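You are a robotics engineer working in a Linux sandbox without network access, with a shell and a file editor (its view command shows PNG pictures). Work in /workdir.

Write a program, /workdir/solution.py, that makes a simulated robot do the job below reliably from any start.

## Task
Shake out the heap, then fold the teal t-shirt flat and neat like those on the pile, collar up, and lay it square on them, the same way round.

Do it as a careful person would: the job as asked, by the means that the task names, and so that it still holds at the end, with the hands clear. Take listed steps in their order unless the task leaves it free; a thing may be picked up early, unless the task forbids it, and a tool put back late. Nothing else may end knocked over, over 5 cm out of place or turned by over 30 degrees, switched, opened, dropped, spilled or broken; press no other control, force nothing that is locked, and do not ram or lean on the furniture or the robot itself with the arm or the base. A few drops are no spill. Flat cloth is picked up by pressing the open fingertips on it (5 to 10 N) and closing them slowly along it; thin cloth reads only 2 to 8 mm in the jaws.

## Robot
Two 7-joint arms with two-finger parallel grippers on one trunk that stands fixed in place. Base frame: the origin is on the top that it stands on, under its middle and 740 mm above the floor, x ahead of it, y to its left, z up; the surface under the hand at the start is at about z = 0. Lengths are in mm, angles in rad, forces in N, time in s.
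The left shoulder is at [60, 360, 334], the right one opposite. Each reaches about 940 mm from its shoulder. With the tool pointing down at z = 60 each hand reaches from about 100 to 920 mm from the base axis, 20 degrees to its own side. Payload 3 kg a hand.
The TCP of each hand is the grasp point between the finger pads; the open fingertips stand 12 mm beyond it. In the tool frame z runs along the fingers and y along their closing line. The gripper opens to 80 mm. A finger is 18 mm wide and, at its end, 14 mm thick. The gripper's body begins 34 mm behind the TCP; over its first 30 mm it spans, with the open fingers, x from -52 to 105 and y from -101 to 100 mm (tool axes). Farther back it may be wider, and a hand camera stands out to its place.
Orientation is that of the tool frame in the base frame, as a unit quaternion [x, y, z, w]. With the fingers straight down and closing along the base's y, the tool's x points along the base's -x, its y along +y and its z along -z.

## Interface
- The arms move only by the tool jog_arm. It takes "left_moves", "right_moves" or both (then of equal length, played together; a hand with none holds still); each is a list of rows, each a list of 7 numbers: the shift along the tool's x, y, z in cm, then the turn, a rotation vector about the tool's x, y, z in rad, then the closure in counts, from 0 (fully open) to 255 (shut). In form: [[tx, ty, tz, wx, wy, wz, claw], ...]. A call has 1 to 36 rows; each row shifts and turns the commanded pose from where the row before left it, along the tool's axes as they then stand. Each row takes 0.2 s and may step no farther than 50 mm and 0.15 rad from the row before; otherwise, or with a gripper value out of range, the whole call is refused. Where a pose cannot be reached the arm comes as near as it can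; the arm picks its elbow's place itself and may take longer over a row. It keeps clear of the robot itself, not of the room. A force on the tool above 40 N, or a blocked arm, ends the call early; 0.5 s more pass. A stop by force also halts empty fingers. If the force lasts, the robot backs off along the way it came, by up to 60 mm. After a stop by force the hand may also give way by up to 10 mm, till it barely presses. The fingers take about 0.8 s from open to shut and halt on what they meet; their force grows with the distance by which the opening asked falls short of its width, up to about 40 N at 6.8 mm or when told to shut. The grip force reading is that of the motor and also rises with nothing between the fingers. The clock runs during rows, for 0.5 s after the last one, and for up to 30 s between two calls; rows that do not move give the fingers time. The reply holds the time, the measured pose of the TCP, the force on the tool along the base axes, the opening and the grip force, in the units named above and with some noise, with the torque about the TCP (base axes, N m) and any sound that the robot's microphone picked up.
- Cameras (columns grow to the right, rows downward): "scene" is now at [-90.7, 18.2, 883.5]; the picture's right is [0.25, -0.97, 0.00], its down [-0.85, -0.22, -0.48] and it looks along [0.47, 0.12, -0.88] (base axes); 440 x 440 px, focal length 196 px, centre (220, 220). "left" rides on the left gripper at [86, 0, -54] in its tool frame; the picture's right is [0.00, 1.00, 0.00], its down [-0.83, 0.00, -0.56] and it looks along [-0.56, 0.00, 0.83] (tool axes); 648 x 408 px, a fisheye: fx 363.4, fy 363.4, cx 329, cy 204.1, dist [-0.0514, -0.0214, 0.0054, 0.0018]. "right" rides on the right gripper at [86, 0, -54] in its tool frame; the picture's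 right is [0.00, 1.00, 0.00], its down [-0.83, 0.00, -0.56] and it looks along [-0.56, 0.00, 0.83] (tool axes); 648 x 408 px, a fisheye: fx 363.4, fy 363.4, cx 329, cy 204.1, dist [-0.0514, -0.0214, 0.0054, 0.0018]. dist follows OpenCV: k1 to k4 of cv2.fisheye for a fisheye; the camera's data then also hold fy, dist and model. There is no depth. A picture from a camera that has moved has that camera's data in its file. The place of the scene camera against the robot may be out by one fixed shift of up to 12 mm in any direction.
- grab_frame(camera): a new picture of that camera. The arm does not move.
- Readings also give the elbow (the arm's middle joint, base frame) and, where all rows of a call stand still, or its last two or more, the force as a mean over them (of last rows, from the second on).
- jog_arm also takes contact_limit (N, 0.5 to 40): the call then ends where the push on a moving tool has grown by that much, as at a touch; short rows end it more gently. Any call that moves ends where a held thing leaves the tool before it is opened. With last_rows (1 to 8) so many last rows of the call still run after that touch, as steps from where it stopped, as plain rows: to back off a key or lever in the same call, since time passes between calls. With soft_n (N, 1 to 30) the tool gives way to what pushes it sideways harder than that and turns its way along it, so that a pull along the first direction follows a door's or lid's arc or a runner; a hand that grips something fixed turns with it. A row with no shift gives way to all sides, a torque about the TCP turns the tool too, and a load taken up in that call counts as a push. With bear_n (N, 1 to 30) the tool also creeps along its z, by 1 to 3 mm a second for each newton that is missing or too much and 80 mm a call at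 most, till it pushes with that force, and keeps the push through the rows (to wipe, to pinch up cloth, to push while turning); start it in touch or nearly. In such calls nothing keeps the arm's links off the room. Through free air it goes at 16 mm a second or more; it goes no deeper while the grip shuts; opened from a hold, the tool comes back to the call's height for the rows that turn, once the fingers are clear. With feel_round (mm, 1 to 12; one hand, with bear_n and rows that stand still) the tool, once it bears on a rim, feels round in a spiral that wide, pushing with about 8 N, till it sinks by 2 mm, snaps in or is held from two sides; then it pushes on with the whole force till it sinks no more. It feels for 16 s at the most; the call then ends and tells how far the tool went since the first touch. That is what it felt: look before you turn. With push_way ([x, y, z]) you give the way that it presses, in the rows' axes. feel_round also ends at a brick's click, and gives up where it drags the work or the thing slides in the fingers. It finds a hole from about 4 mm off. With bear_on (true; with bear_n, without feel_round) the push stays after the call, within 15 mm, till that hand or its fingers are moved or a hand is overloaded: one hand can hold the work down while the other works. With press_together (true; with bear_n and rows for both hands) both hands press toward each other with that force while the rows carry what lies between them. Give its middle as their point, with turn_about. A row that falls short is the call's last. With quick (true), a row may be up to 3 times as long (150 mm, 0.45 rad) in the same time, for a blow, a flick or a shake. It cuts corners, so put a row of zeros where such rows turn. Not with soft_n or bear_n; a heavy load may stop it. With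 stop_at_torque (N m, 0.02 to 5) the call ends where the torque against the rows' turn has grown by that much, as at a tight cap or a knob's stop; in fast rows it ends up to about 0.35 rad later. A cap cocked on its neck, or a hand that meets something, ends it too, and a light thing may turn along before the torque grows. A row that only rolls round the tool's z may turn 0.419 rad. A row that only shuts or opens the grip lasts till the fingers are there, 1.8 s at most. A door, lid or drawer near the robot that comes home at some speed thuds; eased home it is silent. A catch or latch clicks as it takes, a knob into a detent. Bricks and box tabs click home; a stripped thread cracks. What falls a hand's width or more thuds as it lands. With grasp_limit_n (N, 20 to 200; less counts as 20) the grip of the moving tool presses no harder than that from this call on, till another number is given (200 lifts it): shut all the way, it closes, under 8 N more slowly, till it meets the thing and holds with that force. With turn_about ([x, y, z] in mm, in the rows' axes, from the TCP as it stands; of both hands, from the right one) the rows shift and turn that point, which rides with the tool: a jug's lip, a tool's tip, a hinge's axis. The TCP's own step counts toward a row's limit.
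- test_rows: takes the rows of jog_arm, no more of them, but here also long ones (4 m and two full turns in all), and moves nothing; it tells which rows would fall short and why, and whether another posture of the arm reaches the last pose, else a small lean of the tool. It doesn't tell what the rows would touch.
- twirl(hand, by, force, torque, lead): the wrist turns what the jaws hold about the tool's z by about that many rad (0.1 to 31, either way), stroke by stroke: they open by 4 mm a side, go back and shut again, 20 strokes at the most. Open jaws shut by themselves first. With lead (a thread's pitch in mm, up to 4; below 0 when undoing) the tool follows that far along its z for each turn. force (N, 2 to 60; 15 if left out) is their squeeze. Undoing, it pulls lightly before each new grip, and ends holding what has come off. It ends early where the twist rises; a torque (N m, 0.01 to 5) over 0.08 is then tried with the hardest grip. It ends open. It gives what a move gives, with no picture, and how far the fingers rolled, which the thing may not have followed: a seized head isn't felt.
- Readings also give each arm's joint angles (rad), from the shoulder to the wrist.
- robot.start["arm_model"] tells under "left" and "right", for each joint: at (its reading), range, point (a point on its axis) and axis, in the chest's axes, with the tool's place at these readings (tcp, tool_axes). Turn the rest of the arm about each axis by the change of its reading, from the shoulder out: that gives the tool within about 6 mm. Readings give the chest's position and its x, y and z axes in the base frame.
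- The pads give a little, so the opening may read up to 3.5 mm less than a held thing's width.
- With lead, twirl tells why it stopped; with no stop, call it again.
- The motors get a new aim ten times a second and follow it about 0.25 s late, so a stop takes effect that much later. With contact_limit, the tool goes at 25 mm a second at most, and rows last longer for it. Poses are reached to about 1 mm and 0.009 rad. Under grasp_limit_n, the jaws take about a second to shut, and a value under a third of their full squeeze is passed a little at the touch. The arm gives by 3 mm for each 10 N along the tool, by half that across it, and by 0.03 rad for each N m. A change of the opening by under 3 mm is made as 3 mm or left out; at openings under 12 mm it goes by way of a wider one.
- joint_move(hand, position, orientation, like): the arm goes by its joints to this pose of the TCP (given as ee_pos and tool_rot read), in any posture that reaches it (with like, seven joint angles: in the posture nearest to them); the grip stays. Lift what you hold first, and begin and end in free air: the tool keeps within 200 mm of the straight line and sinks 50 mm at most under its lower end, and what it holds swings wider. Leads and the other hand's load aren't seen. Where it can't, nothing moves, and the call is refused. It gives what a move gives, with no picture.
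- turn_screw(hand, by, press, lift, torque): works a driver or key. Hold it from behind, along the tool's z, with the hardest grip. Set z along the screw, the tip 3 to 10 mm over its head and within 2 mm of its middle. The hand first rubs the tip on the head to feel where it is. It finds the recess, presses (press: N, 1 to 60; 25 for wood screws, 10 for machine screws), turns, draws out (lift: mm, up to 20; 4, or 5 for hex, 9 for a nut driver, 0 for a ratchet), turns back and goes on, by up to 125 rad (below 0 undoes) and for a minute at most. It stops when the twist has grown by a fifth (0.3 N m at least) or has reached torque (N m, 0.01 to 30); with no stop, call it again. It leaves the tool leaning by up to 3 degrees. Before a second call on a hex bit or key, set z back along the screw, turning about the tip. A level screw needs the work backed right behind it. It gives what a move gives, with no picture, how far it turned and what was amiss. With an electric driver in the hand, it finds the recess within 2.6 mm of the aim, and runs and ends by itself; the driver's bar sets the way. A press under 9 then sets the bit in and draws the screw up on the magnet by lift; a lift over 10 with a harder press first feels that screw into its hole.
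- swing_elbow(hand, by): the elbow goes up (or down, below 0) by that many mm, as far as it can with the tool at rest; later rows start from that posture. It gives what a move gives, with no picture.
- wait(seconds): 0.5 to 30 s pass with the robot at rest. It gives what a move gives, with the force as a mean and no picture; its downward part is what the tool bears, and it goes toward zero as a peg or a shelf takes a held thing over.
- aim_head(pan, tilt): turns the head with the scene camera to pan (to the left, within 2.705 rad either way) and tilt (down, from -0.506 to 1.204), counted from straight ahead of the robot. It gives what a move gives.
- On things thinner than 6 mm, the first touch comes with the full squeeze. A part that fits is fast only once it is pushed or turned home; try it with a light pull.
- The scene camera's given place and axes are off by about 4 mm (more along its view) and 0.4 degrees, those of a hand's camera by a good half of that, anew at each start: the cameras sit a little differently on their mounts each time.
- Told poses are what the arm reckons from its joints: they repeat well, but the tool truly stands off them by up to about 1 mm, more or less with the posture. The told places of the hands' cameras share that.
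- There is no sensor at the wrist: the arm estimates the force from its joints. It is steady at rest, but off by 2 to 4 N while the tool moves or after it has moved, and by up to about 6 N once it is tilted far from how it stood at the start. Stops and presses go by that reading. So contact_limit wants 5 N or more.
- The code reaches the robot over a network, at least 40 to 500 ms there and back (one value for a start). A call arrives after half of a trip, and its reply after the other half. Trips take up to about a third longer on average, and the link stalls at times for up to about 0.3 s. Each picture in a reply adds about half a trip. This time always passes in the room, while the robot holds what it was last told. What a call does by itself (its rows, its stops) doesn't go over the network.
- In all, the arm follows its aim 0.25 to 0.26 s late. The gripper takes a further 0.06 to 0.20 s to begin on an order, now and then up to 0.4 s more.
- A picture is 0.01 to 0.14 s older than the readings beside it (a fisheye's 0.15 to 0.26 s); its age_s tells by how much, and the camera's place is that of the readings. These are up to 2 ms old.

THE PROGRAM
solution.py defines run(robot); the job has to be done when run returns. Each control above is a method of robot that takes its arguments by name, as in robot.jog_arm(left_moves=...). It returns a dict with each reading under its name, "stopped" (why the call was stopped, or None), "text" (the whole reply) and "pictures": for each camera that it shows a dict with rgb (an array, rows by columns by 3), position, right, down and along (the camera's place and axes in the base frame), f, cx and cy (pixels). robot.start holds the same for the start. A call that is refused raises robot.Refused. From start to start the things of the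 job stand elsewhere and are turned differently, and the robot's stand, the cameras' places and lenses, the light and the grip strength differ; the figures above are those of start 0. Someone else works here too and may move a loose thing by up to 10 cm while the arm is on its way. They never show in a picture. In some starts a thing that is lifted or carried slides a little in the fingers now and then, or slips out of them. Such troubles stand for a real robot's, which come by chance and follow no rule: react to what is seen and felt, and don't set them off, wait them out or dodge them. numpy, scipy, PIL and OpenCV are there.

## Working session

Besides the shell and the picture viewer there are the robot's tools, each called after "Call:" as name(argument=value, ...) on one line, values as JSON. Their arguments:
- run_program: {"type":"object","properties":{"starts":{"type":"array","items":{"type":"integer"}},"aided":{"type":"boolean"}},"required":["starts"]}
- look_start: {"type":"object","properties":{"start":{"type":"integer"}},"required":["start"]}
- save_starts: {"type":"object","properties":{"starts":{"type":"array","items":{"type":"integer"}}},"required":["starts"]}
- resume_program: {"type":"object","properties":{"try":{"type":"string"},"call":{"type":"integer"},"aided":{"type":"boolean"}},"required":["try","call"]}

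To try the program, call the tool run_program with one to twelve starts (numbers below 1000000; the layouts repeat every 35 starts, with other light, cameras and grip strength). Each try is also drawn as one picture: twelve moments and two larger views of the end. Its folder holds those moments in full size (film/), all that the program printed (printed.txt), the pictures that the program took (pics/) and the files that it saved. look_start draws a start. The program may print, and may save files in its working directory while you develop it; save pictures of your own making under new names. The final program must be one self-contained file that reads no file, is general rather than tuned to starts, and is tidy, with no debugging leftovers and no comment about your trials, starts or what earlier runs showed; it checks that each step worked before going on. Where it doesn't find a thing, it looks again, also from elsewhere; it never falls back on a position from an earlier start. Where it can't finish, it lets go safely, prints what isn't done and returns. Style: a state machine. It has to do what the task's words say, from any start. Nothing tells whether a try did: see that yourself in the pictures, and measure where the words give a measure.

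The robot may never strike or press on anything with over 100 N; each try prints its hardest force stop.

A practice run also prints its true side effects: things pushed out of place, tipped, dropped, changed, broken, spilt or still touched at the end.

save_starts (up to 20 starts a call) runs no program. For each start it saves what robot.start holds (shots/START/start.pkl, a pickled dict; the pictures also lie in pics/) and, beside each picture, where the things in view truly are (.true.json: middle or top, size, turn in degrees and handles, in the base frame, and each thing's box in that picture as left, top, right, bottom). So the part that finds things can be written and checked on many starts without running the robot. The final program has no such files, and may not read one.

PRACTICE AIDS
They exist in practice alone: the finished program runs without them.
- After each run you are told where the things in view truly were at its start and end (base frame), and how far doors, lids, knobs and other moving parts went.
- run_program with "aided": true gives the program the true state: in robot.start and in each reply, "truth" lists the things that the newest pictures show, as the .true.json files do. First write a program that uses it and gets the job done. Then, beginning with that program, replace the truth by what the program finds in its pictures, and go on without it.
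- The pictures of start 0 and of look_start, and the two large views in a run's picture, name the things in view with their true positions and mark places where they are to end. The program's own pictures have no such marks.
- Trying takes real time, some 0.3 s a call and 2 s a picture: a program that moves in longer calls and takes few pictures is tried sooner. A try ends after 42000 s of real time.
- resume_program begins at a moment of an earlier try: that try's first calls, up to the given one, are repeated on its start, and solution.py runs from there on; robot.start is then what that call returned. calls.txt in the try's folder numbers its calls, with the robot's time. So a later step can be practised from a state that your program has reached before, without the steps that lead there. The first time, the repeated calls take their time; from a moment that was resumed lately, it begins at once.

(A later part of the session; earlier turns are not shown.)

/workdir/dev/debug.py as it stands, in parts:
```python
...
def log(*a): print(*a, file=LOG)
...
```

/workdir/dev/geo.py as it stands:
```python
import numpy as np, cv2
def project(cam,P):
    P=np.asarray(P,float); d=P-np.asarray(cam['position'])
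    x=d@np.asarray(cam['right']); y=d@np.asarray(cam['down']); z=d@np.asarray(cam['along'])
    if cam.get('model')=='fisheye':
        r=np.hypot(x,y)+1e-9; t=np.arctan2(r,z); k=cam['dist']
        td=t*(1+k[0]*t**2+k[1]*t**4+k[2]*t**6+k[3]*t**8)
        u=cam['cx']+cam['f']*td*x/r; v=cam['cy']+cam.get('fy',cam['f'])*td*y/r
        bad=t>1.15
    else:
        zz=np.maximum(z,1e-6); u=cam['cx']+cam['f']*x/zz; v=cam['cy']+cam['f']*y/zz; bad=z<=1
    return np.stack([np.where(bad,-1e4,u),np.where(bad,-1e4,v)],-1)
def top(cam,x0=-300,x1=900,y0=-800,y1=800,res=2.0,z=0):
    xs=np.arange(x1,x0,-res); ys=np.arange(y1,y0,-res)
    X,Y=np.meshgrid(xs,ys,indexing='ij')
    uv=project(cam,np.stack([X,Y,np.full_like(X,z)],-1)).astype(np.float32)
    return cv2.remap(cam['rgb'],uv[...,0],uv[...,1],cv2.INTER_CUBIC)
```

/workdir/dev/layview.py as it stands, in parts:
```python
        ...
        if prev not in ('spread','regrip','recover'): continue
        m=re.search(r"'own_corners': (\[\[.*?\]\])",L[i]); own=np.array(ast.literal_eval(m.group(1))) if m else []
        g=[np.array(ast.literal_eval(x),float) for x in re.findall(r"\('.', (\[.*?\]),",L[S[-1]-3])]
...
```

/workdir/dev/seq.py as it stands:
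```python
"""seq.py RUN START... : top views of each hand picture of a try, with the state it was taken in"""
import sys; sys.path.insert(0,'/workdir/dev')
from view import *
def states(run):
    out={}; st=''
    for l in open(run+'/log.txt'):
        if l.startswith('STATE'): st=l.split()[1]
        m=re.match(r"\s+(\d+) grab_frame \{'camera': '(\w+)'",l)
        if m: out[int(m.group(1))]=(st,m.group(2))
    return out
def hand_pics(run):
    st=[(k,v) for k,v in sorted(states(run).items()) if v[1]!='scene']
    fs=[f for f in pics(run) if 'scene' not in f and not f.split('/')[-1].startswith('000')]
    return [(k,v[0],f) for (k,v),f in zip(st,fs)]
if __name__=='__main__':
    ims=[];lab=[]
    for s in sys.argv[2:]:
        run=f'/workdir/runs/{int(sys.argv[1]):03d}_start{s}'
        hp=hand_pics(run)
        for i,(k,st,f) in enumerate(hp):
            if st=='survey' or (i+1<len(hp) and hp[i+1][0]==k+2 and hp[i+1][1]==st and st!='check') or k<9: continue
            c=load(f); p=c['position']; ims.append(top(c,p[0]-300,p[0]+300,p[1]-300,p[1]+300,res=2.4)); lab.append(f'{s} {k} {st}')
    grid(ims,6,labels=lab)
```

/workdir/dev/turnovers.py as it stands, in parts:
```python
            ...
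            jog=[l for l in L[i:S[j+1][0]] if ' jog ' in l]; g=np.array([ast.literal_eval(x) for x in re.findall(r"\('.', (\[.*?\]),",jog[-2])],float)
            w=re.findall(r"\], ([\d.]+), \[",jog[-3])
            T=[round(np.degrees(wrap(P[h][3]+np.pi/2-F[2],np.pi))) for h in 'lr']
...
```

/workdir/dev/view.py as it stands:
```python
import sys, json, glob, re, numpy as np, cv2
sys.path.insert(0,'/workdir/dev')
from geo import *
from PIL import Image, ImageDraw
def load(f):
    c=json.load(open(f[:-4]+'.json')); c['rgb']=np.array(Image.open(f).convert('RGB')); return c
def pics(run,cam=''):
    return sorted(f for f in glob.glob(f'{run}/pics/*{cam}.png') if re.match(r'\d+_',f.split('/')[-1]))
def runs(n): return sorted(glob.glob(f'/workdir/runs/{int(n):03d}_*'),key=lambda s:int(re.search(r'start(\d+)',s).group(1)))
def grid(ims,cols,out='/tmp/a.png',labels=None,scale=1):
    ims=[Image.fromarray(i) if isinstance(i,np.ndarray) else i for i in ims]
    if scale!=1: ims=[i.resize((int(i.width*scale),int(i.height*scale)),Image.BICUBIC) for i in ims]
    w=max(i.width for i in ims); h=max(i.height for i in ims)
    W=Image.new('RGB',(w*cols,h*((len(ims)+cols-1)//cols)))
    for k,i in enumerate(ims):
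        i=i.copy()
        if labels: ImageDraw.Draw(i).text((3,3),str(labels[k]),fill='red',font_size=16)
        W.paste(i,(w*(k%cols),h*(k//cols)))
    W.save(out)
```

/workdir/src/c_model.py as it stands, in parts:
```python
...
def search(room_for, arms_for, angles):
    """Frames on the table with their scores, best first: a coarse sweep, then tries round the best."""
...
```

View /tmp/a.png

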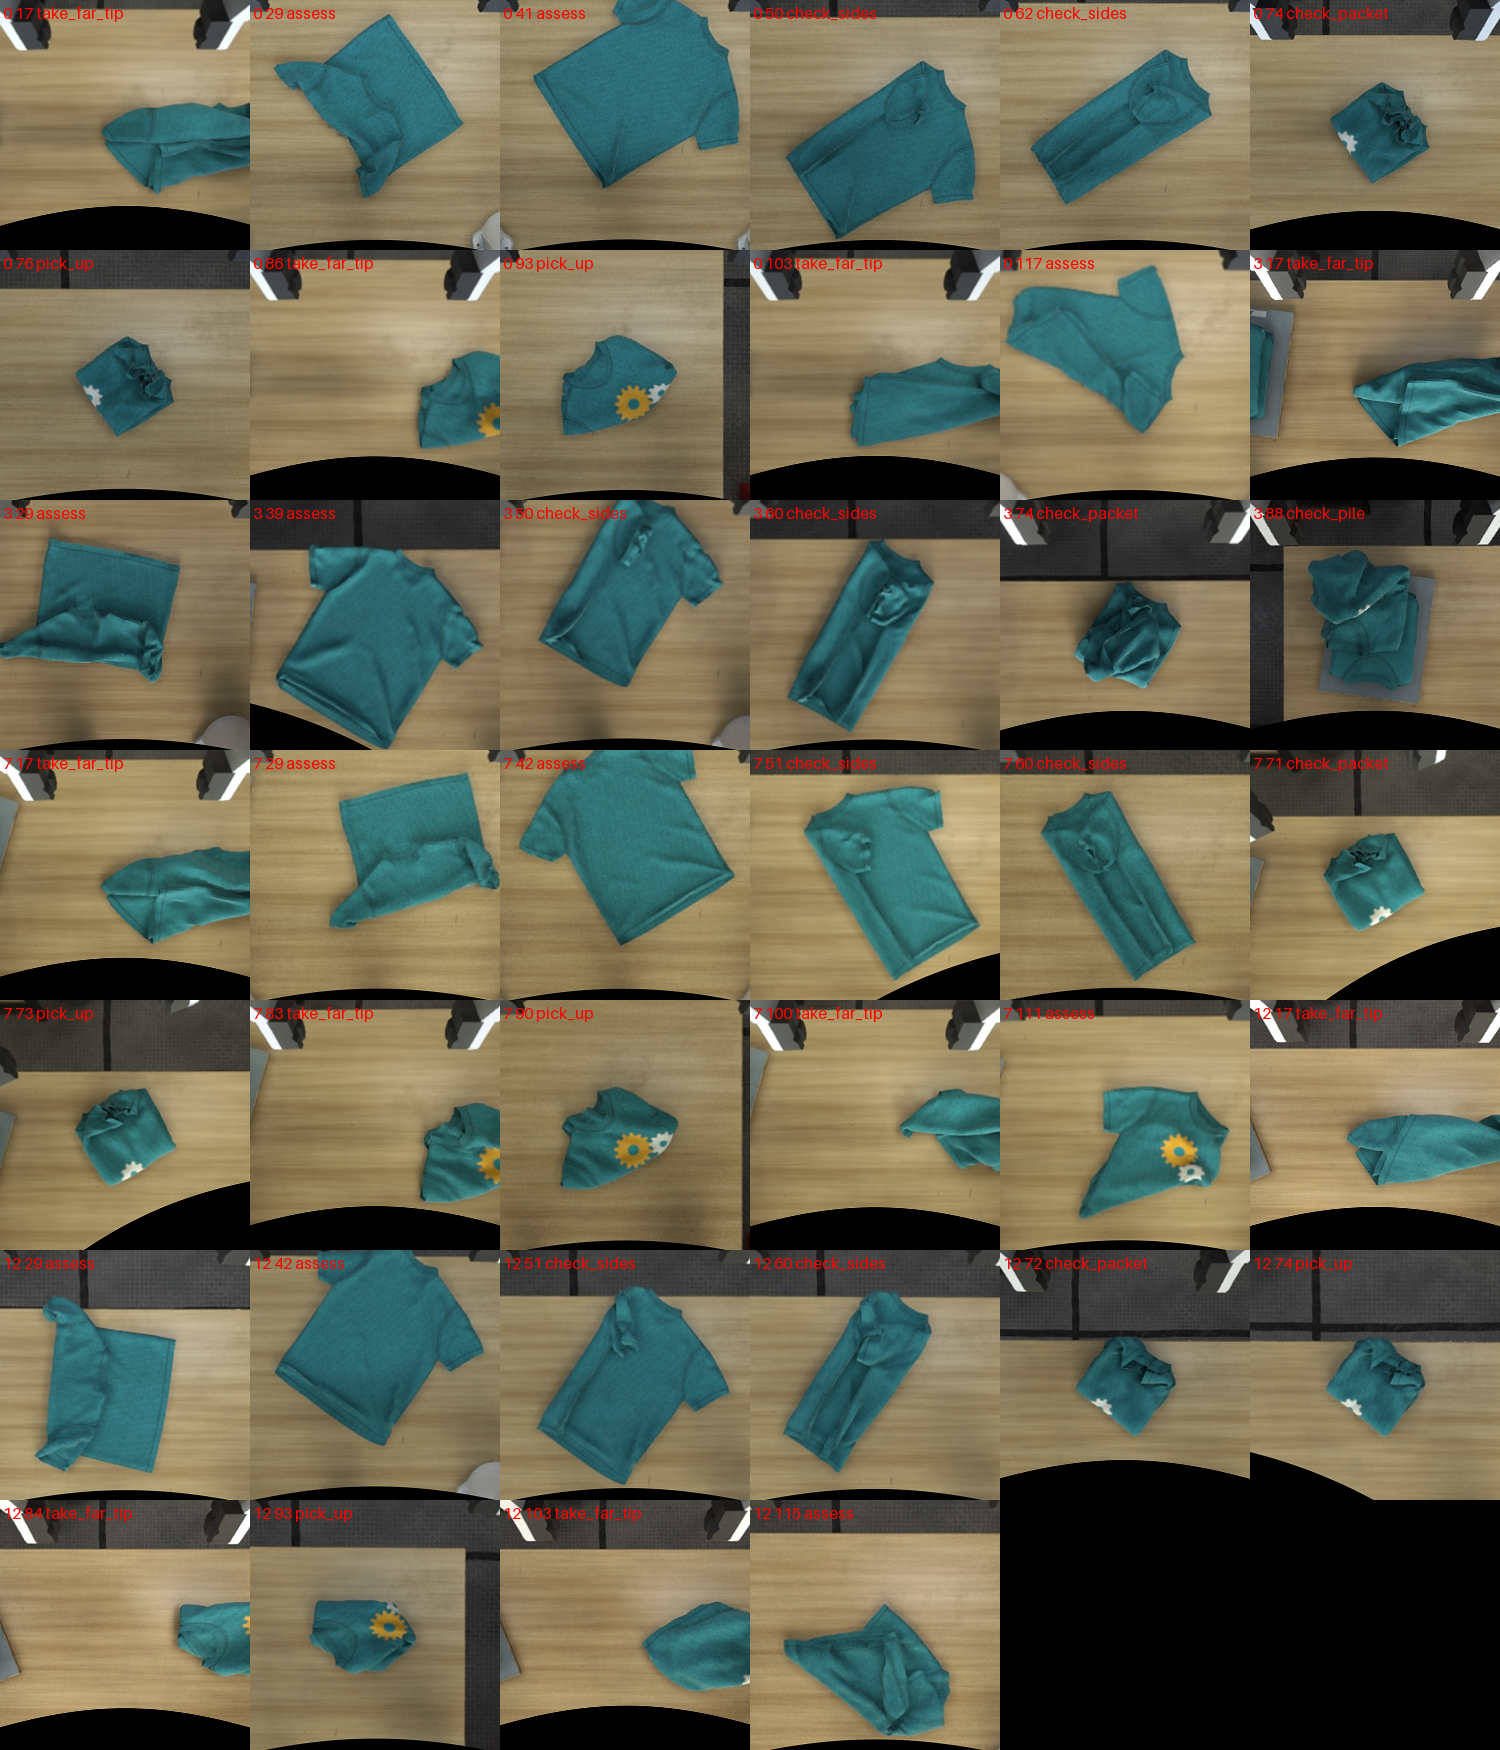

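```bash
cd /workdir && for s in 0 3 4 5 7 9 10 12 1 21 26 30; do echo "== $s"; grep -E "half_gap|packet \[|TROUBLE|onpile|elbow" runs/014_start$s/log.txt | cut -c1-200; done; python3 dev/seq.py 014 4 5 9 10
```

```text
== 0
{'half_gap': 76, 'half_land': 42, 'swing': False}
   packet [181. 191.]
TROUBLE a hand fell short of its way
== 3
{'half_gap': 76, 'half_land': 32, 'swing': True}
   packet [239. 188.]
   elbow before [224.9, 251.0, 594.0]
   76 swing_elbow {'hand': 'left', 'by': -35}
   elbow [151.2, 145.9, 562.9] [1.45, 0.611, -0.894, 2.115, 1.093, 0.953, -2.302] None
   elbow before [174.0, -320.9, 638.0]
   77 swing_elbow {'hand': 'right', 'by': -35}
   elbow [231.9, -429.1, 603.0] [-0.806, 0.468, 1.204, 2.616, -1.033, 0.387, 0.302] None
== 4
{'half_gap': 58, 'half_land': 36, 'swing': False}
== 5
{'half_gap': 76, 'half_land': 42, 'swing': True}
   packet [196. 186.]
== 7
{'half_gap': 76, 'half_land': 32, 'swing': False}
   packet [185. 197.]
TROUBLE a hand fell short of its way
== 9
{'half_gap': 58, 'half_land': 36, 'swing': True}
TROUBLE the left hand has no cloth
== 10
{'half_gap': 76, 'half_land': 42, 'swing': False}
   packet [186. 197.]
== 12
{'half_gap': 76, 'half_land': 32, 'swing': True}
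   packet [186. 192.]
TROUBLE a hand fell short of its way
TROUBLE stopped in row 2 (left hand): the force on the tool passed its limit at 40 N (the readings are from after the stop) (hand on the other arm); the commanded pose is now the measured one
== 1
{'half_gap': 58, 'half_land': 36, 'swing': False}
   packet [197. 211.]
TROUBLE a hand fell short of its way
== 21
{'half_gap': 76, 'half_land': 42, 'swing': True}
   packet [190. 201.]
== 26
{'half_gap': 76, 'half_land': 32, 'swing': False}
TROUBLE a hand fell short of its way
TROUBLE a hand fell short of its way
TROUBLE a hand fell short of its way
TROUBLE a hand fell short of its way
== 30
{'half_gap': 58, 'half_land': 36, 'swing': True}
```

View /tmp/a.png

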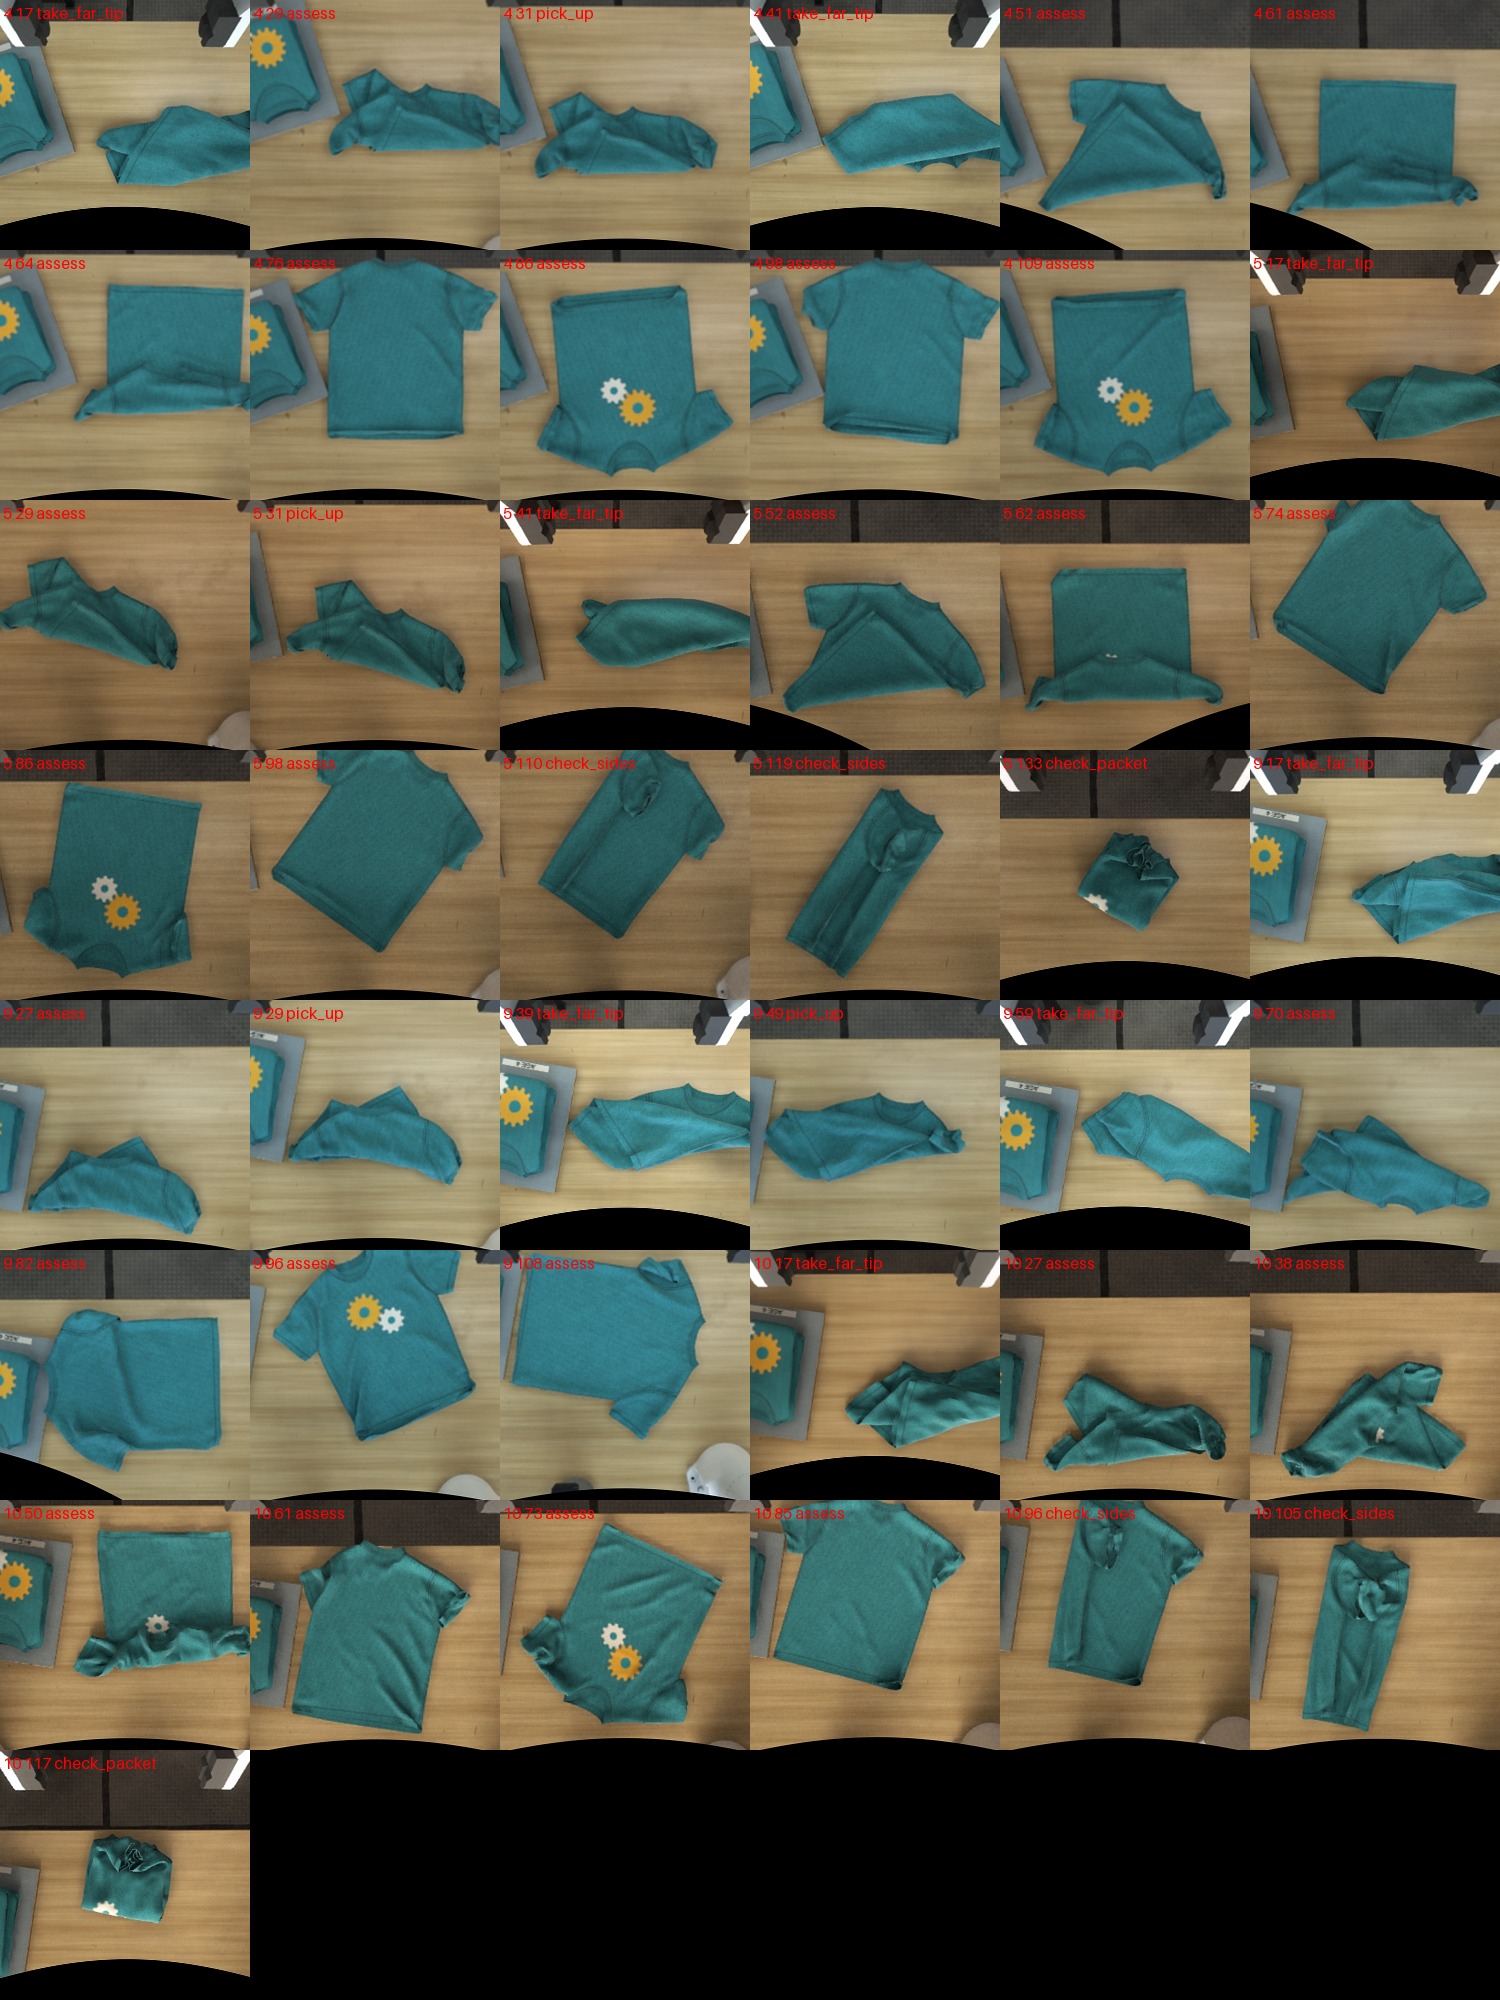

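```bash
cd /workdir && cat dev/view.py; ls runs | grep -E "^01[1-4]" | tr '\n' ' '; sed -n 1,60p runs/014_start5/log.txt | cut -c1-260
```

```text
import sys, json, glob, re, numpy as np, cv2
sys.path.insert(0,'/workdir/dev')
from geo import *
from PIL import Image, ImageDraw
def load(f):
    c=json.load(open(f[:-4]+'.json')); c['rgb']=np.array(Image.open(f).convert('RGB')); return c
def pics(run,cam=''):
    return sorted(f for f in glob.glob(f'{run}/pics/*{cam}.png') if re.match(r'\d+_',f.split('/')[-1]))
def runs(n): return sorted(glob.glob(f'/workdir/runs/{int(n):03d}_*'),key=lambda s:int(re.search(r'start(\d+)',s).group(1)))
def grid(ims,cols,out='/tmp/a.png',labels=None,scale=1):
    ims=[Image.fromarray(i) if isinstance(i,np.ndarray) else i for i in ims]
    if scale!=1: ims=[i.resize((int(i.width*scale),int(i.height*scale)),Image.BICUBIC) for i in ims]
    w=max(i.width for i in ims); h=max(i.height for i in ims)
    W=Image.new('RGB',(w*cols,h*((len(ims)+cols-1)//cols)))
    for k,i in enumerate(ims):
        i=i.copy()
        if labels: ImageDraw.Draw(i).text((3,3),str(labels[k]),fill='red',font_size=16)
        W.paste(i,(w*(k%cols),h*(k//cols)))
    W.save(out)
011_start0 011_start10 011_start12 011_start14 011_start15 011_start16 011_start17 011_start3 011_start4 011_start5 011_start7 011_start9 012_start0 012_start10 012_start12 012_start14 012_start15 012_start16 012_start17 012_start3 012_start4 012_start5 012_start7 012_start9 013_start0 013_start10 013_start12 013_start14 013_start15 013_start16 013_start17 013_start3 013_start4 013_start5 013_start7 013_start9 014_start0 014_start1 014_start10 014_start12 014_start21 014_start26 014_start3 014_start30 014_start4 014_start5 014_start7 014_start9 {'half_gap': 76, 'half_land': 42, 'swing': True}
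STATE survey call 0 t 0.0 real 0
   1 jog 9 real 2 t 3.4  ('l', [340, 540, 380], 80.0, [0, 0, 0], 'q', [-0.3, -0.7, -0.3, 2.6, -0.2, 1.3, -0.1]) ('r', [341, -540, 380], 80.0, [0, 0, 0], 'q', [-0.2, -0.7, -0.3, 2.6, -0.2, 1.3, -0.1]) 
   2 aim_head {'pan': 0.0, 'tilt': 0.95}
   3 grab_frame {'camera': 'scene'}
   truepile [435.0, 383.0] 103.0
   4 jog 6 real 2 t 8.5  ('l', [520, 401, 364], 80.0, [-1, 0, -1], 'q', [0.0, 0.0, -0.1, 1.9, -0.0, 1.7, -0.1]) ('r', [339, -540, 380], 80.0, [0, 1, 1], 'q', [-0.2, -0.8, -0.3, 2.6, -0.2, 1.3, -0.1]) 
   5 grab_frame {'camera': 'left'} {'corners': [[450.0, -56.0, 4.0], [369.0, 153.0, 8.0], [295.0, 102.0, 2.0], [406.0, -91.0, 3.0]], 'top_z': 111.0, 'own_corners': [[449.0, 3.0, 1.0], [378.0, 20.0, 1.0], [360.0, 136.0, 1.0], [398.0, -65.0, 1.0]], 'neck': [302.
   truepile [435.0, 383.0] 103.0
   search [217.56  20.07  -0.13] 20.2 cpu 7.7
   pile [434.79 379.78   0.23] frame None None
STATE pick_up call 5 t 8.5 real 42
   6 jog 9 real 6 t 20.5  ('l', [465, 37, 514], 80.0, [-1, 1, -2], 'q', [0.3, 0.2, 0.2, 1.4, 0.2, 2.0, 0.6]) ('r', [340, -540, 380], 80.0, [0, 0, 0], 'q', [-0.2, -0.8, -0.3, 2.6, -0.2, 1.3, -0.1]) 
   7 grab_frame {'camera': 'left'} {'corners': [[450.0, -56.0, 4.0], [369.0, 153.0, 8.0], [295.0, 102.0, 2.0], [406.0, -91.0, 3.0]], 'top_z': 111.0, 'own_corners': [[449.0, 3.0, 1.0], [378.0, 20.0, 1.0], [360.0, 136.0, 1.0], [398.0, -65.0, 1.0]], 'neck': [302.
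   hold [38.95] {'right': array([400.61, -68.33,  16.  ,   0.16,   0.  ,   0.  ])}
   8 jog 14 real 3 t 25.7  ('l', [340, 539, 380], 80.0, [0, -1, -2], 'q', [-0.2, -0.8, -0.3, 2.6, -0.2, 1.3, -0.0]) ('r', [400, -69, 170], 80.0, [1, 0, 0], 'q', [0.4, -0.0, 0.4, 2.6, 0.0, 0.6, 0.5]) 
   9 jog 5 real 21 t 28.4  ('r', [400, -68, 22], 40.0, [1, 0, 2], 'q', [0.5, 0.4, 0.2, 2.5, -0.3, 0.2, 0.8]) 
   10 jog 6 real 40 t 30.5  ('r', [401, -68, 18], 39.8, [0, -1, 6], 'q', [0.5, 0.4, 0.2, 2.5, -0.3, 0.2, 0.8]) 
   11 jog 5 real 143 t 37.8  ('r', [401, -67, 18], 6.2, [-1, 2, 7], 'q', [0.5, 0.4, 0.2, 2.5, -0.3, 0.2, 0.8]) 
   pile [434.79 379.78   0.23] frame None None
STATE shake call 11 t 37.8 real 256
   search [420.   140.    -1.57] 38.0 cpu 0.9
   hold [38.25] {'right': array([420.  , 140.  , 610.  ,   3.14,   0.3 ,   0.42])}
   12 jog 1 real 29 t 39.8  ('l', [340, 540, 380], 80.0, [-1, -1, -1], 'q', [-0.2, -0.8, -0.3, 2.6, -0.2, 1.3, -0.0]) 
   13 jog 32 real 88 t 47.1  ('r', [419, 140, 537], 3.6, [0, 0, 0], 'q', [0.6, -0.1, 0.3, 1.8, 0.1, 0.9, -2.3]) 
   14 jog 8 real 24 t 49.7  ('r', [420, 139, 541], 3.6, [-1, 1, 2], 'q', [0.6, -0.1, 0.3, 1.8, 0.1, 0.9, -2.3]) 
   15 jog 16 real 47 t 53.8  ('r', [420, -260, 130], 3.5, [0, 0, 1], 'q', [0.3, -0.1, -0.1, 2.8, -0.0, 0.4, -2.9]) 
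   pile [434.79 379.78   0.23] frame None None
STATE take_far_tip call 15 t 53.8 real 445
   16 jog 13 real 54 t 58.1  ('l', [498, 41, 344], 80.0, [-1, 1, -1], 'q', [0.4, 0.2, 0.2, 1.7, 0.2, 1.6, 0.5]) 
   17 grab_frame {'camera': 'left'} {'corners': [[473.0, -237.0, 46.0], [392.0, 107.0, 6.0], [295.0, 43.0, 7.0], [390.0, -261.0, 109.0]], 'top_z': 131.0, 'own_corners': [[462.0, -52.0, 2.0], [362.0, 87.0, 2.0], [392.0, 107.0, 6.0], [421.0, -259.0, 108.0]], 'ne
   hold [37.84] {'left': array([387.75,  89.99,  18.  ,   0.2 ,   0.  ,   0.  ]), 'right': array([ 419.7, -259.9,  129.6,    0. ,    0. ,    0. ])}
   18 jog 6 real 38 t 61.7  ('l', [388, 89, 109], 80.0, [0, 0, -1], 'q', [0.5, 0.1, 0.2, 2.6, -0.1, 0.4, 0.9]) 
   19 jog 3 real 18 t 63.2  ('l', [388, 89, 23], 40.0, [1, -2, 0], 'q', [0.5, 0.4, 0.1, 2.6, -0.2, 0.2, 1.0]) 
   20 jog 6 real 28 t 65.3  ('l', [388, 89, 17], 39.8, [-2, 1, 8], 'q', [0.5, 0.4, 0.1, 2.6, -0.2, 0.1, 1.0]) 
   21 jog 5 real 36 t 67.8  ('l', [389, 89, 17], 4.2, [-1, -3, 8], 'q', [0.6, 0.4, 0.1, 2.6, -0.2, 0.1, 1.1]) 
   pile [434.79 379.78   0.23] frame None None
STATE spread call 21 t 67.8 real 625
   search [632.72 -47.69   3.  ] 29.2 cpu 0.8
   hold [32.75] {'left': array([522.45, 120.57, 323.  ,   0.1 ,   0.  ,   0.  ]), 'right': array([ 515.88, -261.  ,  323.  ,    3.04,   -0.35,    0.  ])}
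   22 jog 15 real 84 t 72.5  ('l', [689, 157, 378], 4.2, [0, -4, -3], 'q', [0.2, 0.2, 0.1, 1.7, -0.0, 1.1, 0.3]) ('r', [630, -258, 380], 3.6, [-1, 4, 0], 'q', [0.2, 0.3, -0.1, 1.5, 0.2, 1.7, -2.8]) 
   23 jog 11 real 37 t 75.6  ('l', [358, 200, 34], 4.0, [1, -3, 1], 'q', [0.4, 0.2, 0.0, 2.9, -0.2, 0.0, 0.6]) ('r', [298, -206, 36], 3.6, [0, 2, 1], 'q', [0.5, 0.2, 0.1, 2.9, 0.6, 0.4, -2.9]) 
   24 jog 1 real 18 t 77.1  ('l', [355, 200, 34], 27.9, [1, 0, 1], 'q', [0.4, 0.2, 0.0, 2.9, -0.2, 0.0, 0.6]) ('r', [297, -208, 35], 27.6, [0, 1, 2], 'q', [0.5, 0.2, 0.1, 2.9, 0.6, 0.4, -2.9]) 
   25 jog 3 real 10 t 78.6  ('l', [335, 203, 110], 27.9, [1, 0, -1], 'q', [0.3, -0.2, 0.2, 3.0, 0.1, 0.3, 0.4]) ('r', [276, -202, 110], 27.6, [0, 0, -1], 'q', [0.5, -0.2, 0.1, 3.0, 0.4, 0.7, -2.7]) 
   pile [434.79 379.78   0.23] frame None None
STATE assess call 25 t 78.6 real 775
   26 jog 26 real 4 t 84.8  ('l', [539, -1, 513], 79.6, [0, 2, 0], 'q', [0.4, 0.4, 0.2, 1.1, 0.3, 1.9, 1.0]) ('r', [340, -540, 379], 79.7, [0, 1, 1], 'q', [-0.7, -0.7, 0.1, 2.6, 0.1, 1.3, -0.3]) 
   27 grab_frame {'camera': 'left'} {'corners': [[480.0, 159.0, 6.0], [335.0, 220.0, 15.0], [233.0, -184.0, 10.0], [320.0, -187.0, 3.0]], 'top_z': 46.0, 'own_corners': [[397.0, 42.0, 27.0], [480.0, 159.0, 6.0], [364.0, 217.0, 13.0], [289.0, -177.0, 4.0]], 'nec
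   28 jog 4 real 1 t 87.2  ('l', [387, -74, 514], 79.6, [-2, 0, 0], 'q', [0.5, 0.2, 0.3, 1.4, 0.3, 1.9, 0.9]) ('r', [340, -541, 380], 79.7, [0, 0, 0], 'q', [-0.7, -0.7, 0.1, 2.6, 0.1, 1.3, -0.3]) 
   29 grab_frame {'camera': 'left'} {'corners': [[480.0, 159.0, 6.0], [335.0, 220.0, 15.0], [233.0, -184.0, 10.0], [320.0, -187.0, 3.0]], 'top_z': 46.0, 'own_corners': [[397.0, 42.0, 27.0], [480.0, 159.0, 6.0], [364.0, 217.0, 13.0], [289.0, -177.0, 4.0]], 'nec
   pile [434.79 379.78   0.23] frame None None
STATE regrip call 29 t 87.2 real 782
   pile [434.79 379.78   0.23] frame None None
STATE pick_up call 29 t 87.2 real 782
   30 jog 3 real 1 t 89.7  ('l', [442, 15, 515], 79.6, [-1, 0, -1], 'q', [0.4, 0.1, 0.3, 1.4, 0.3, 2.0, 0.7]) ('r', [340, -540, 380], 79.7, [0, -1, 0], 'q', [-0.7, -0.7, 0.1, 2.6, 0.1, 1.3, -0.3]) 
   31 grab_frame {'camera': 'left'} {'corners': [[480.0, 159.0, 6.0], [335.0, 220.0, 15.0], [233.0, -184.0, 10.0], [320.0, -187.0, 3.0]], 'top_z': 46.0, 'own_corners': [[397.0, 42.0, 27.0], [480.0, 159.0, 6.0], [364.0, 217.0, 13.0], [289.0, -177.0, 4.0]], 'nec
   hold [3.65] {'right': array([ 255.1 , -175.65,   16.  ,    2.29,    0.4 ,    0.  ])}
   32 jog 22 real 4 t 95.9  ('l', [340, 539, 379], 79.6, [3, 0, 0], 'q', [-0.2, -0.8, -0.3, 2.6, -0.2, 1.3, -0.0]) ('r', [255, -176, 170], 79.7, [2, 0, 1], 'q', [0.1, -1.0, 1.3, 3.0, 0.8, 0.9, -1.8]) 
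   33 jog 5 real 6 t 97.8  ('r', [254, -174, 23], 39.6, [0, 0, 0], 'q', [-0.7, -0.7, 2.3, 2.9, 1.2, 0.3, -2.0]) 
   34 jog 6 real 24 t 99.9  ('r', [254, -175, 18], 39.6, [0, 0, 6], 'q', [-0.8, -0.7, 2.3, 2.9, 1.3, 0.3, -2.0]) 
```

```bash
cd /workdir && diff /tmp/src_013/f_job.py src/f_job.py | head -150; diff /tmp/src_013/e_strokes.py src/e_strokes.py; diff /tmp/src_013/c_model.py src/c_model.py;  diff /tmp/src_013/d_arms.py src/d_arms.py
```

```text
165d164
<         grips = [(10, 0)] if TUNE["one_hand"] else [(10, 62), (10, -62)]
168c167
<                   best_hold(half_strokes(frames, grips, fold), self.above_pile)[0]]
---
>                   best_hold([half_stroke(frames, 0, fold)], self.above_pile)[0]]
213a213,217
>     def too_wide(self, sign):
>         """By how much a folded side lies too far out, at places along the part that will be on top."""
>         along = np.arange(170, 370, 10)
>         return self.edges(sign, along) - np.polyval(FOLDED_SIDE, along)
> 
224c228
<     def flip(self, stops, opening):
---
>     def flip(self, stops, opening, release=28):
228c232
<         self.arms.let_go(part(stops, -2))
---
>         self.arms.let_go(part(stops, -2), release)
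383c387
<         if cloth.print_shows or misfit > 7 or short > 16 + 2 * self.counts["turnovers"]:
---
>         if cloth.print_shows or misfit > 6 or short > 16 + 2 * self.counts["turnovers"]:
401c405
<             other = min(ends, key=lambda end: abs(norm(end[0] - lowest[0]) - 0.86 * BODY_WIDTH))
---
>             other = min(ends, key=lambda end: abs(norm(end[0] - lowest[0]) - 0.88 * BODY_WIDTH))
417c421
<         grips = [to_world(self.frame, *self.hem_corner(sign, TUNE["hem_inset"])) for sign in (1, -1)]
---
>         grips = [to_world(self.frame, *self.hem_corner(sign, 4)) for sign in (1, -1)]
437c441
<         self.arms.pinch(stops, TUNE["hem_gap"])
---
>         self.arms.pinch(stops, 30)
450,451c454,456
<         sleeve = local[local[:, 1] > local[:, 1].max() - 22].mean(0) - (0, TUNE["sleeve_inset"])
<         strokes = side_strokes(frame[None], sign, self.hem_corner(sign, 14) * (1, sign), sleeve, 10)
---
>         sleeve = local[local[:, 1] > local[:, 1].max() - 22].mean(0) - (0, 8)
>         wider = np.clip(-0.6 * np.median(self.too_wide(-sign)), -10, 10) if self.folded else 0
>         strokes = side_strokes(frame[None], sign, self.hem_corner(sign, 14) * (1, sign), sleeve, wider, 10)
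460,465c465,469
<         sides = {sign: FOLDED_SIDE if sign in self.folded else OPEN_SIDE for sign in (1, -1)}
<         self.frame = cloth.squared(self.frame, {sign: OPEN_SIDE for sign in sides if sign not in self.folded} or sides)
<         along = np.arange(30, 220, 10)
<         for sign, line in sides.items():
<             if np.percentile(abs(self.edges(sign, along) - np.polyval(line, along)), 80) > 16:
<                 return self.assess
---
>         sides = {-self.folded[0]: OPEN_SIDE} if len(self.folded) == 1 else dict.fromkeys((1, -1), FOLDED_SIDE)
>         self.frame = cloth.squared(self.frame, sides)
>         errors = [self.too_wide(sign) for sign in self.folded]
>         if np.percentile(np.abs([*errors, sum(errors)]), 75, axis=1).max() > 20:
>             return self.assess
494,500c498,500
<         corners = [sign * (np.median(self.edges(sign, (25, 35, 45))) - 20) for sign in (1, -1)]
<         if TUNE["one_hand"]:
<             corners = [np.mean(corners)]
<         paths = half_strokes(frame[None], [(cloth.end(frame, -1, [across])[0] + 10, across) for across in corners], crease, 14)
<         for path in paths:
<             path[:, 1, 2] += 3
<         self.flip(self.choose(paths, turns=[(0, 0.4, -0.4)] * 2)[1], 42)
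---
>         path = half_stroke(frame[None], cloth.end(frame, -1, (-30, 0, 30)).mean(), crease, 14)
>         path[:, 1, 2] += 3
>         self.flip(self.choose([path])[1], TUNE["half_gap"], TUNE["half_gap"])
540c540
<         sight = self.look_at_pile(self.pile[:2], PILE_TOP + 23)
---
>         sight = self.look_at_pile(self.pile[:2], PILE_TOP + 33)
8c8
< GATHERED = 16    # cloth that a pinch takes up and gives back when it opens
---
> TAKEN_UP = 13    # by so much a crease comes out nearer than half way between pinch and landing
10c10
< PACKET_SIZE = (226, 178)
---
> PACKET_SIZE = (226, 186)
12,13c12,13
< FOLDED_SIDE = (0.035, 80)  # slope and half width at the hem: narrower there, as the lower half lies hidden
< TUNE = dict(hem_inset=4, hem_gap=30, sleeve_inset=10, one_hand=False, carry_drag=30)
---
> FOLDED_SIDE = (0.03, 84)  # slope and half width at the hem: narrower there, as the lower half lies hidden
> TUNE = dict(half_gap=76, half_land=42, swing=False)
26c26
< def side_strokes(frames, sign, corner, sleeve, parts=3):
---
> def side_strokes(frames, sign, corner, sleeve, wider=0, parts=3):
30,31c30,31
<         crease = np.polyval(FOLDED_SIDE, along) + 4
<         strokes.append(flip_stroke(frames, (along, sign * out), (along, sign * (2 * crease - out + GATHERED)), np.pi / 2, land, parts))
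---
>         half_way = np.polyval(FOLDED_SIDE, along) + wider + TAKEN_UP
>         strokes.append(flip_stroke(frames, (along, sign * out), (along, sign * (2 * half_way - out)), np.pi / 2, land, parts))
36c36
<     return [(0, sign * np.pi / 4, np.pi / 2), (0, -sign * np.pi / 4, np.pi / 2)]
---
>     return [(0, sign * np.pi / 4), (0, -sign * np.pi / 4)]
39,42c39,42
< def half_strokes(frames, grips, crease, parts=4):
<     """Fold the hem up about a crease; grips are (along, across)."""
<     return [flip_stroke(frames, (along, across), (2 * crease - along - GATHERED, across), 0, 42, parts)
<             for along, across in grips]
---
> def half_stroke(frames, hem, crease, parts=4):
>     """Gather both flaps at the middle of the hem and fold it up about a crease."""
>     start, end = hem + 16, 2 * (crease - 5) - (hem + 16)
>     return flip_stroke(frames, (start, 0), (end, 0), np.pi / 2, TUNE["half_land"], parts)
70c70
<     span = min(norm(grips[0] - grips[1]) + 15, BODY_WIDTH - 26) / 2
---
>     span = min(norm(grips[0] - grips[1]) + 15, BODY_WIDTH - 18) / 2
85c85
<     near, far = -length / 2 - TUNE["carry_drag"], length / 2 - 10
---
>     near, far = -length / 2 - 38, length / 2 - 18
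93c93
<     return [stroke(*((to_world(frames, along, sign * (width / 2 - 20)), height, frames[:, 2]) for frames, along, height in stops))
---
>     return [stroke(*((to_world(frames, along, sign * (width / 2 - 18)), height, frames[:, 2]) for frames, along, height in stops))
83a84,86
>     # High up and far out, the fingers point outward to reach farther.
>     out = path[..., :3] + (0, 0, WRIST_TO_TCP) - SHOULDER[hand]
>     tilt = np.clip((norm(out) - 680) / 200, 0, 0.6) * np.clip((path[..., 2] - 120) / 150, 0, 1)
93,94c96,98
<             angles = np.stack(np.broadcast_arrays(yaw + np.pi * half_turn[..., None], lean, 0.0), -1)
<             poses = np.concatenate([path[..., :3], angles], -1)
---
>             turned = yaw + np.pi * half_turn[..., None]
>             tilts = (lean, 0) - tilt[..., None] * heading(bearing(out) - turned)
>             poses = np.concatenate([path[..., :3], turned[..., None], tilts], -1)
96c100
<             cost = 12 * abs(lean) + 5 * abs(turn) + abs(twist_of(hand, poses) - 0.5).mean(-1)
---
>             cost = 12 * abs(lean) + 25 * abs(turn) + abs(twist_of(hand, poses) - 0.5).mean(-1)
80c80,81
<             if self.reading["stopped"] or astray:
---
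>             stop = self.reading["stopped"]
>             if stop or astray:
82c83,85
<                 raise Trouble(self.reading["stopped"]) if self.reading["stopped"] else FellShort("a hand fell short of its way")
---
>                 if not stop:
>                     raise FellShort("a hand fell short of its way")
>                 raise Jolt(stop) if "the tool" in stop else Trouble(stop)
144c147,148
<         self.move({hand: pose[None] for hand, pose in near.items()}, claw, step=30.0)
---
>         with contextlib.suppress(Jolt):
>             self.move({hand: pose[None] for hand, pose in near.items()}, claw, step=30.0)
146c150,151
<             self.stand(stops, [claw] * 6, bear_n=7)
---
>             with contextlib.suppress(Jolt):
>                 self.stand(stops, [claw] * 6, bear_n=7)
151,154c156,157
<         except Trouble as stop:
<             if "left the tool" not in str(stop):
<                 raise
<             self.stand(stops, [SHUT] * 2, bear_n=7)
---
>         except Jolt:
>             self.stand(stops, [SHUT] * 3)
```

```bash
cd /workdir && cat dev/geo.py | head -40; cat > dev/fartips.py <<'EOF'
"""fartips.py RUN... : first far-tip picture with the pinch drawn, and the result of the spread"""
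import sys; sys.path.insert(0,'/workdir/dev')
from seq import *
ims=[];lab=[]
for n in sys.argv[1:]:
    for run in runs(n):
        hp=hand_pics(run); L=open(run+'/log.txt').read().split('\n')
        t=[x for x in hp if x[1]=='take_far_tip']
        if not t: continue
        k,st,f=t[0]
        i=[j for j,l in enumerate(L) if re.match(rf"\s+{k} grab_frame",l)][0]
        hold=[l for l in L[i:i+4] if l.strip().startswith('hold')][0]
        cam=f.split('_')[-1][:-4]
        p=np.array([float(v) for v in re.search(rf"'{cam}': array\(\[(.*?)\]",hold).group(1).split(',')])
        own=eval(re.search(r"'own_corners': (\[\[.*?\]\])",L[i]).group(1))
        j=[j for j in range(i,len(L)) if L[j].startswith('STATE spread')]
        w=re.search(r"\], ([\d.]+), \[",[l for l in L[:j[0]] if ' jog' in l][-1]).group(1) if j else '?'
        after=[l.split()[1] for l in L[j[0]:] if l.startswith('STATE')][2] if j else '?'
        c=load(f); R=100; res=0.8
        im=Image.fromarray(top(c,p[0]-R,p[0]+R,p[1]-1.3*R,p[1]+0.7*R,res=res)); d=ImageDraw.Draw(im)
        px=lambda q:((p[1]+0.7*R-q[1])/res,(p[0]+R-q[0])/res)
        a=p[3]+np.pi/2; u=np.array([np.cos(a),np.sin(a)]); v=np.array([-u[1],u[0]])
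        for s in (1,-1): d.polygon([px(p[:2]+s*e*u+g*v) for e,g in ((20,9),(34,9),(34,-9),(20,-9))],outline='yellow')
        for q,col in zip(own,('red','red','white','white')):
            x,y=px(q); d.ellipse((x-3,y-3,x+3,y+3),fill=col)
        ims.append(im); lab.append(f"{run.split('/')[-1].replace('start','')} w{w} {after[:6]} {p[4]:.1f}")
grid(ims,6,labels=lab)
EOF
python3 dev/fartips.py 12 13 14
```

```text
import numpy as np, cv2
def project(cam,P):
    P=np.asarray(P,float); d=P-np.asarray(cam['position'])
    x=d@np.asarray(cam['right']); y=d@np.asarray(cam['down']); z=d@np.asarray(cam['along'])
    if cam.get('model')=='fisheye':
        r=np.hypot(x,y)+1e-9; t=np.arctan2(r,z); k=cam['dist']
        td=t*(1+k[0]*t**2+k[1]*t**4+k[2]*t**6+k[3]*t**8)
        u=cam['cx']+cam['f']*td*x/r; v=cam['cy']+cam.get('fy',cam['f'])*td*y/r
        bad=t>1.15
    else:
        zz=np.maximum(z,1e-6); u=cam['cx']+cam['f']*x/zz; v=cam['cy']+cam['f']*y/zz; bad=z<=1
    return np.stack([np.where(bad,-1e4,u),np.where(bad,-1e4,v)],-1)
def top(cam,x0=-300,x1=900,y0=-800,y1=800,res=2.0,z=0):
    xs=np.arange(x1,x0,-res); ys=np.arange(y1,y0,-res)
    X,Y=np.meshgrid(xs,ys,indexing='ij')
    uv=project(cam,np.stack([X,Y,np.full_like(X,z)],-1)).astype(np.float32)
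    return cv2.remap(cam['rgb'],uv[...,0],uv[...,1],cv2.INTER_CUBIC)
```

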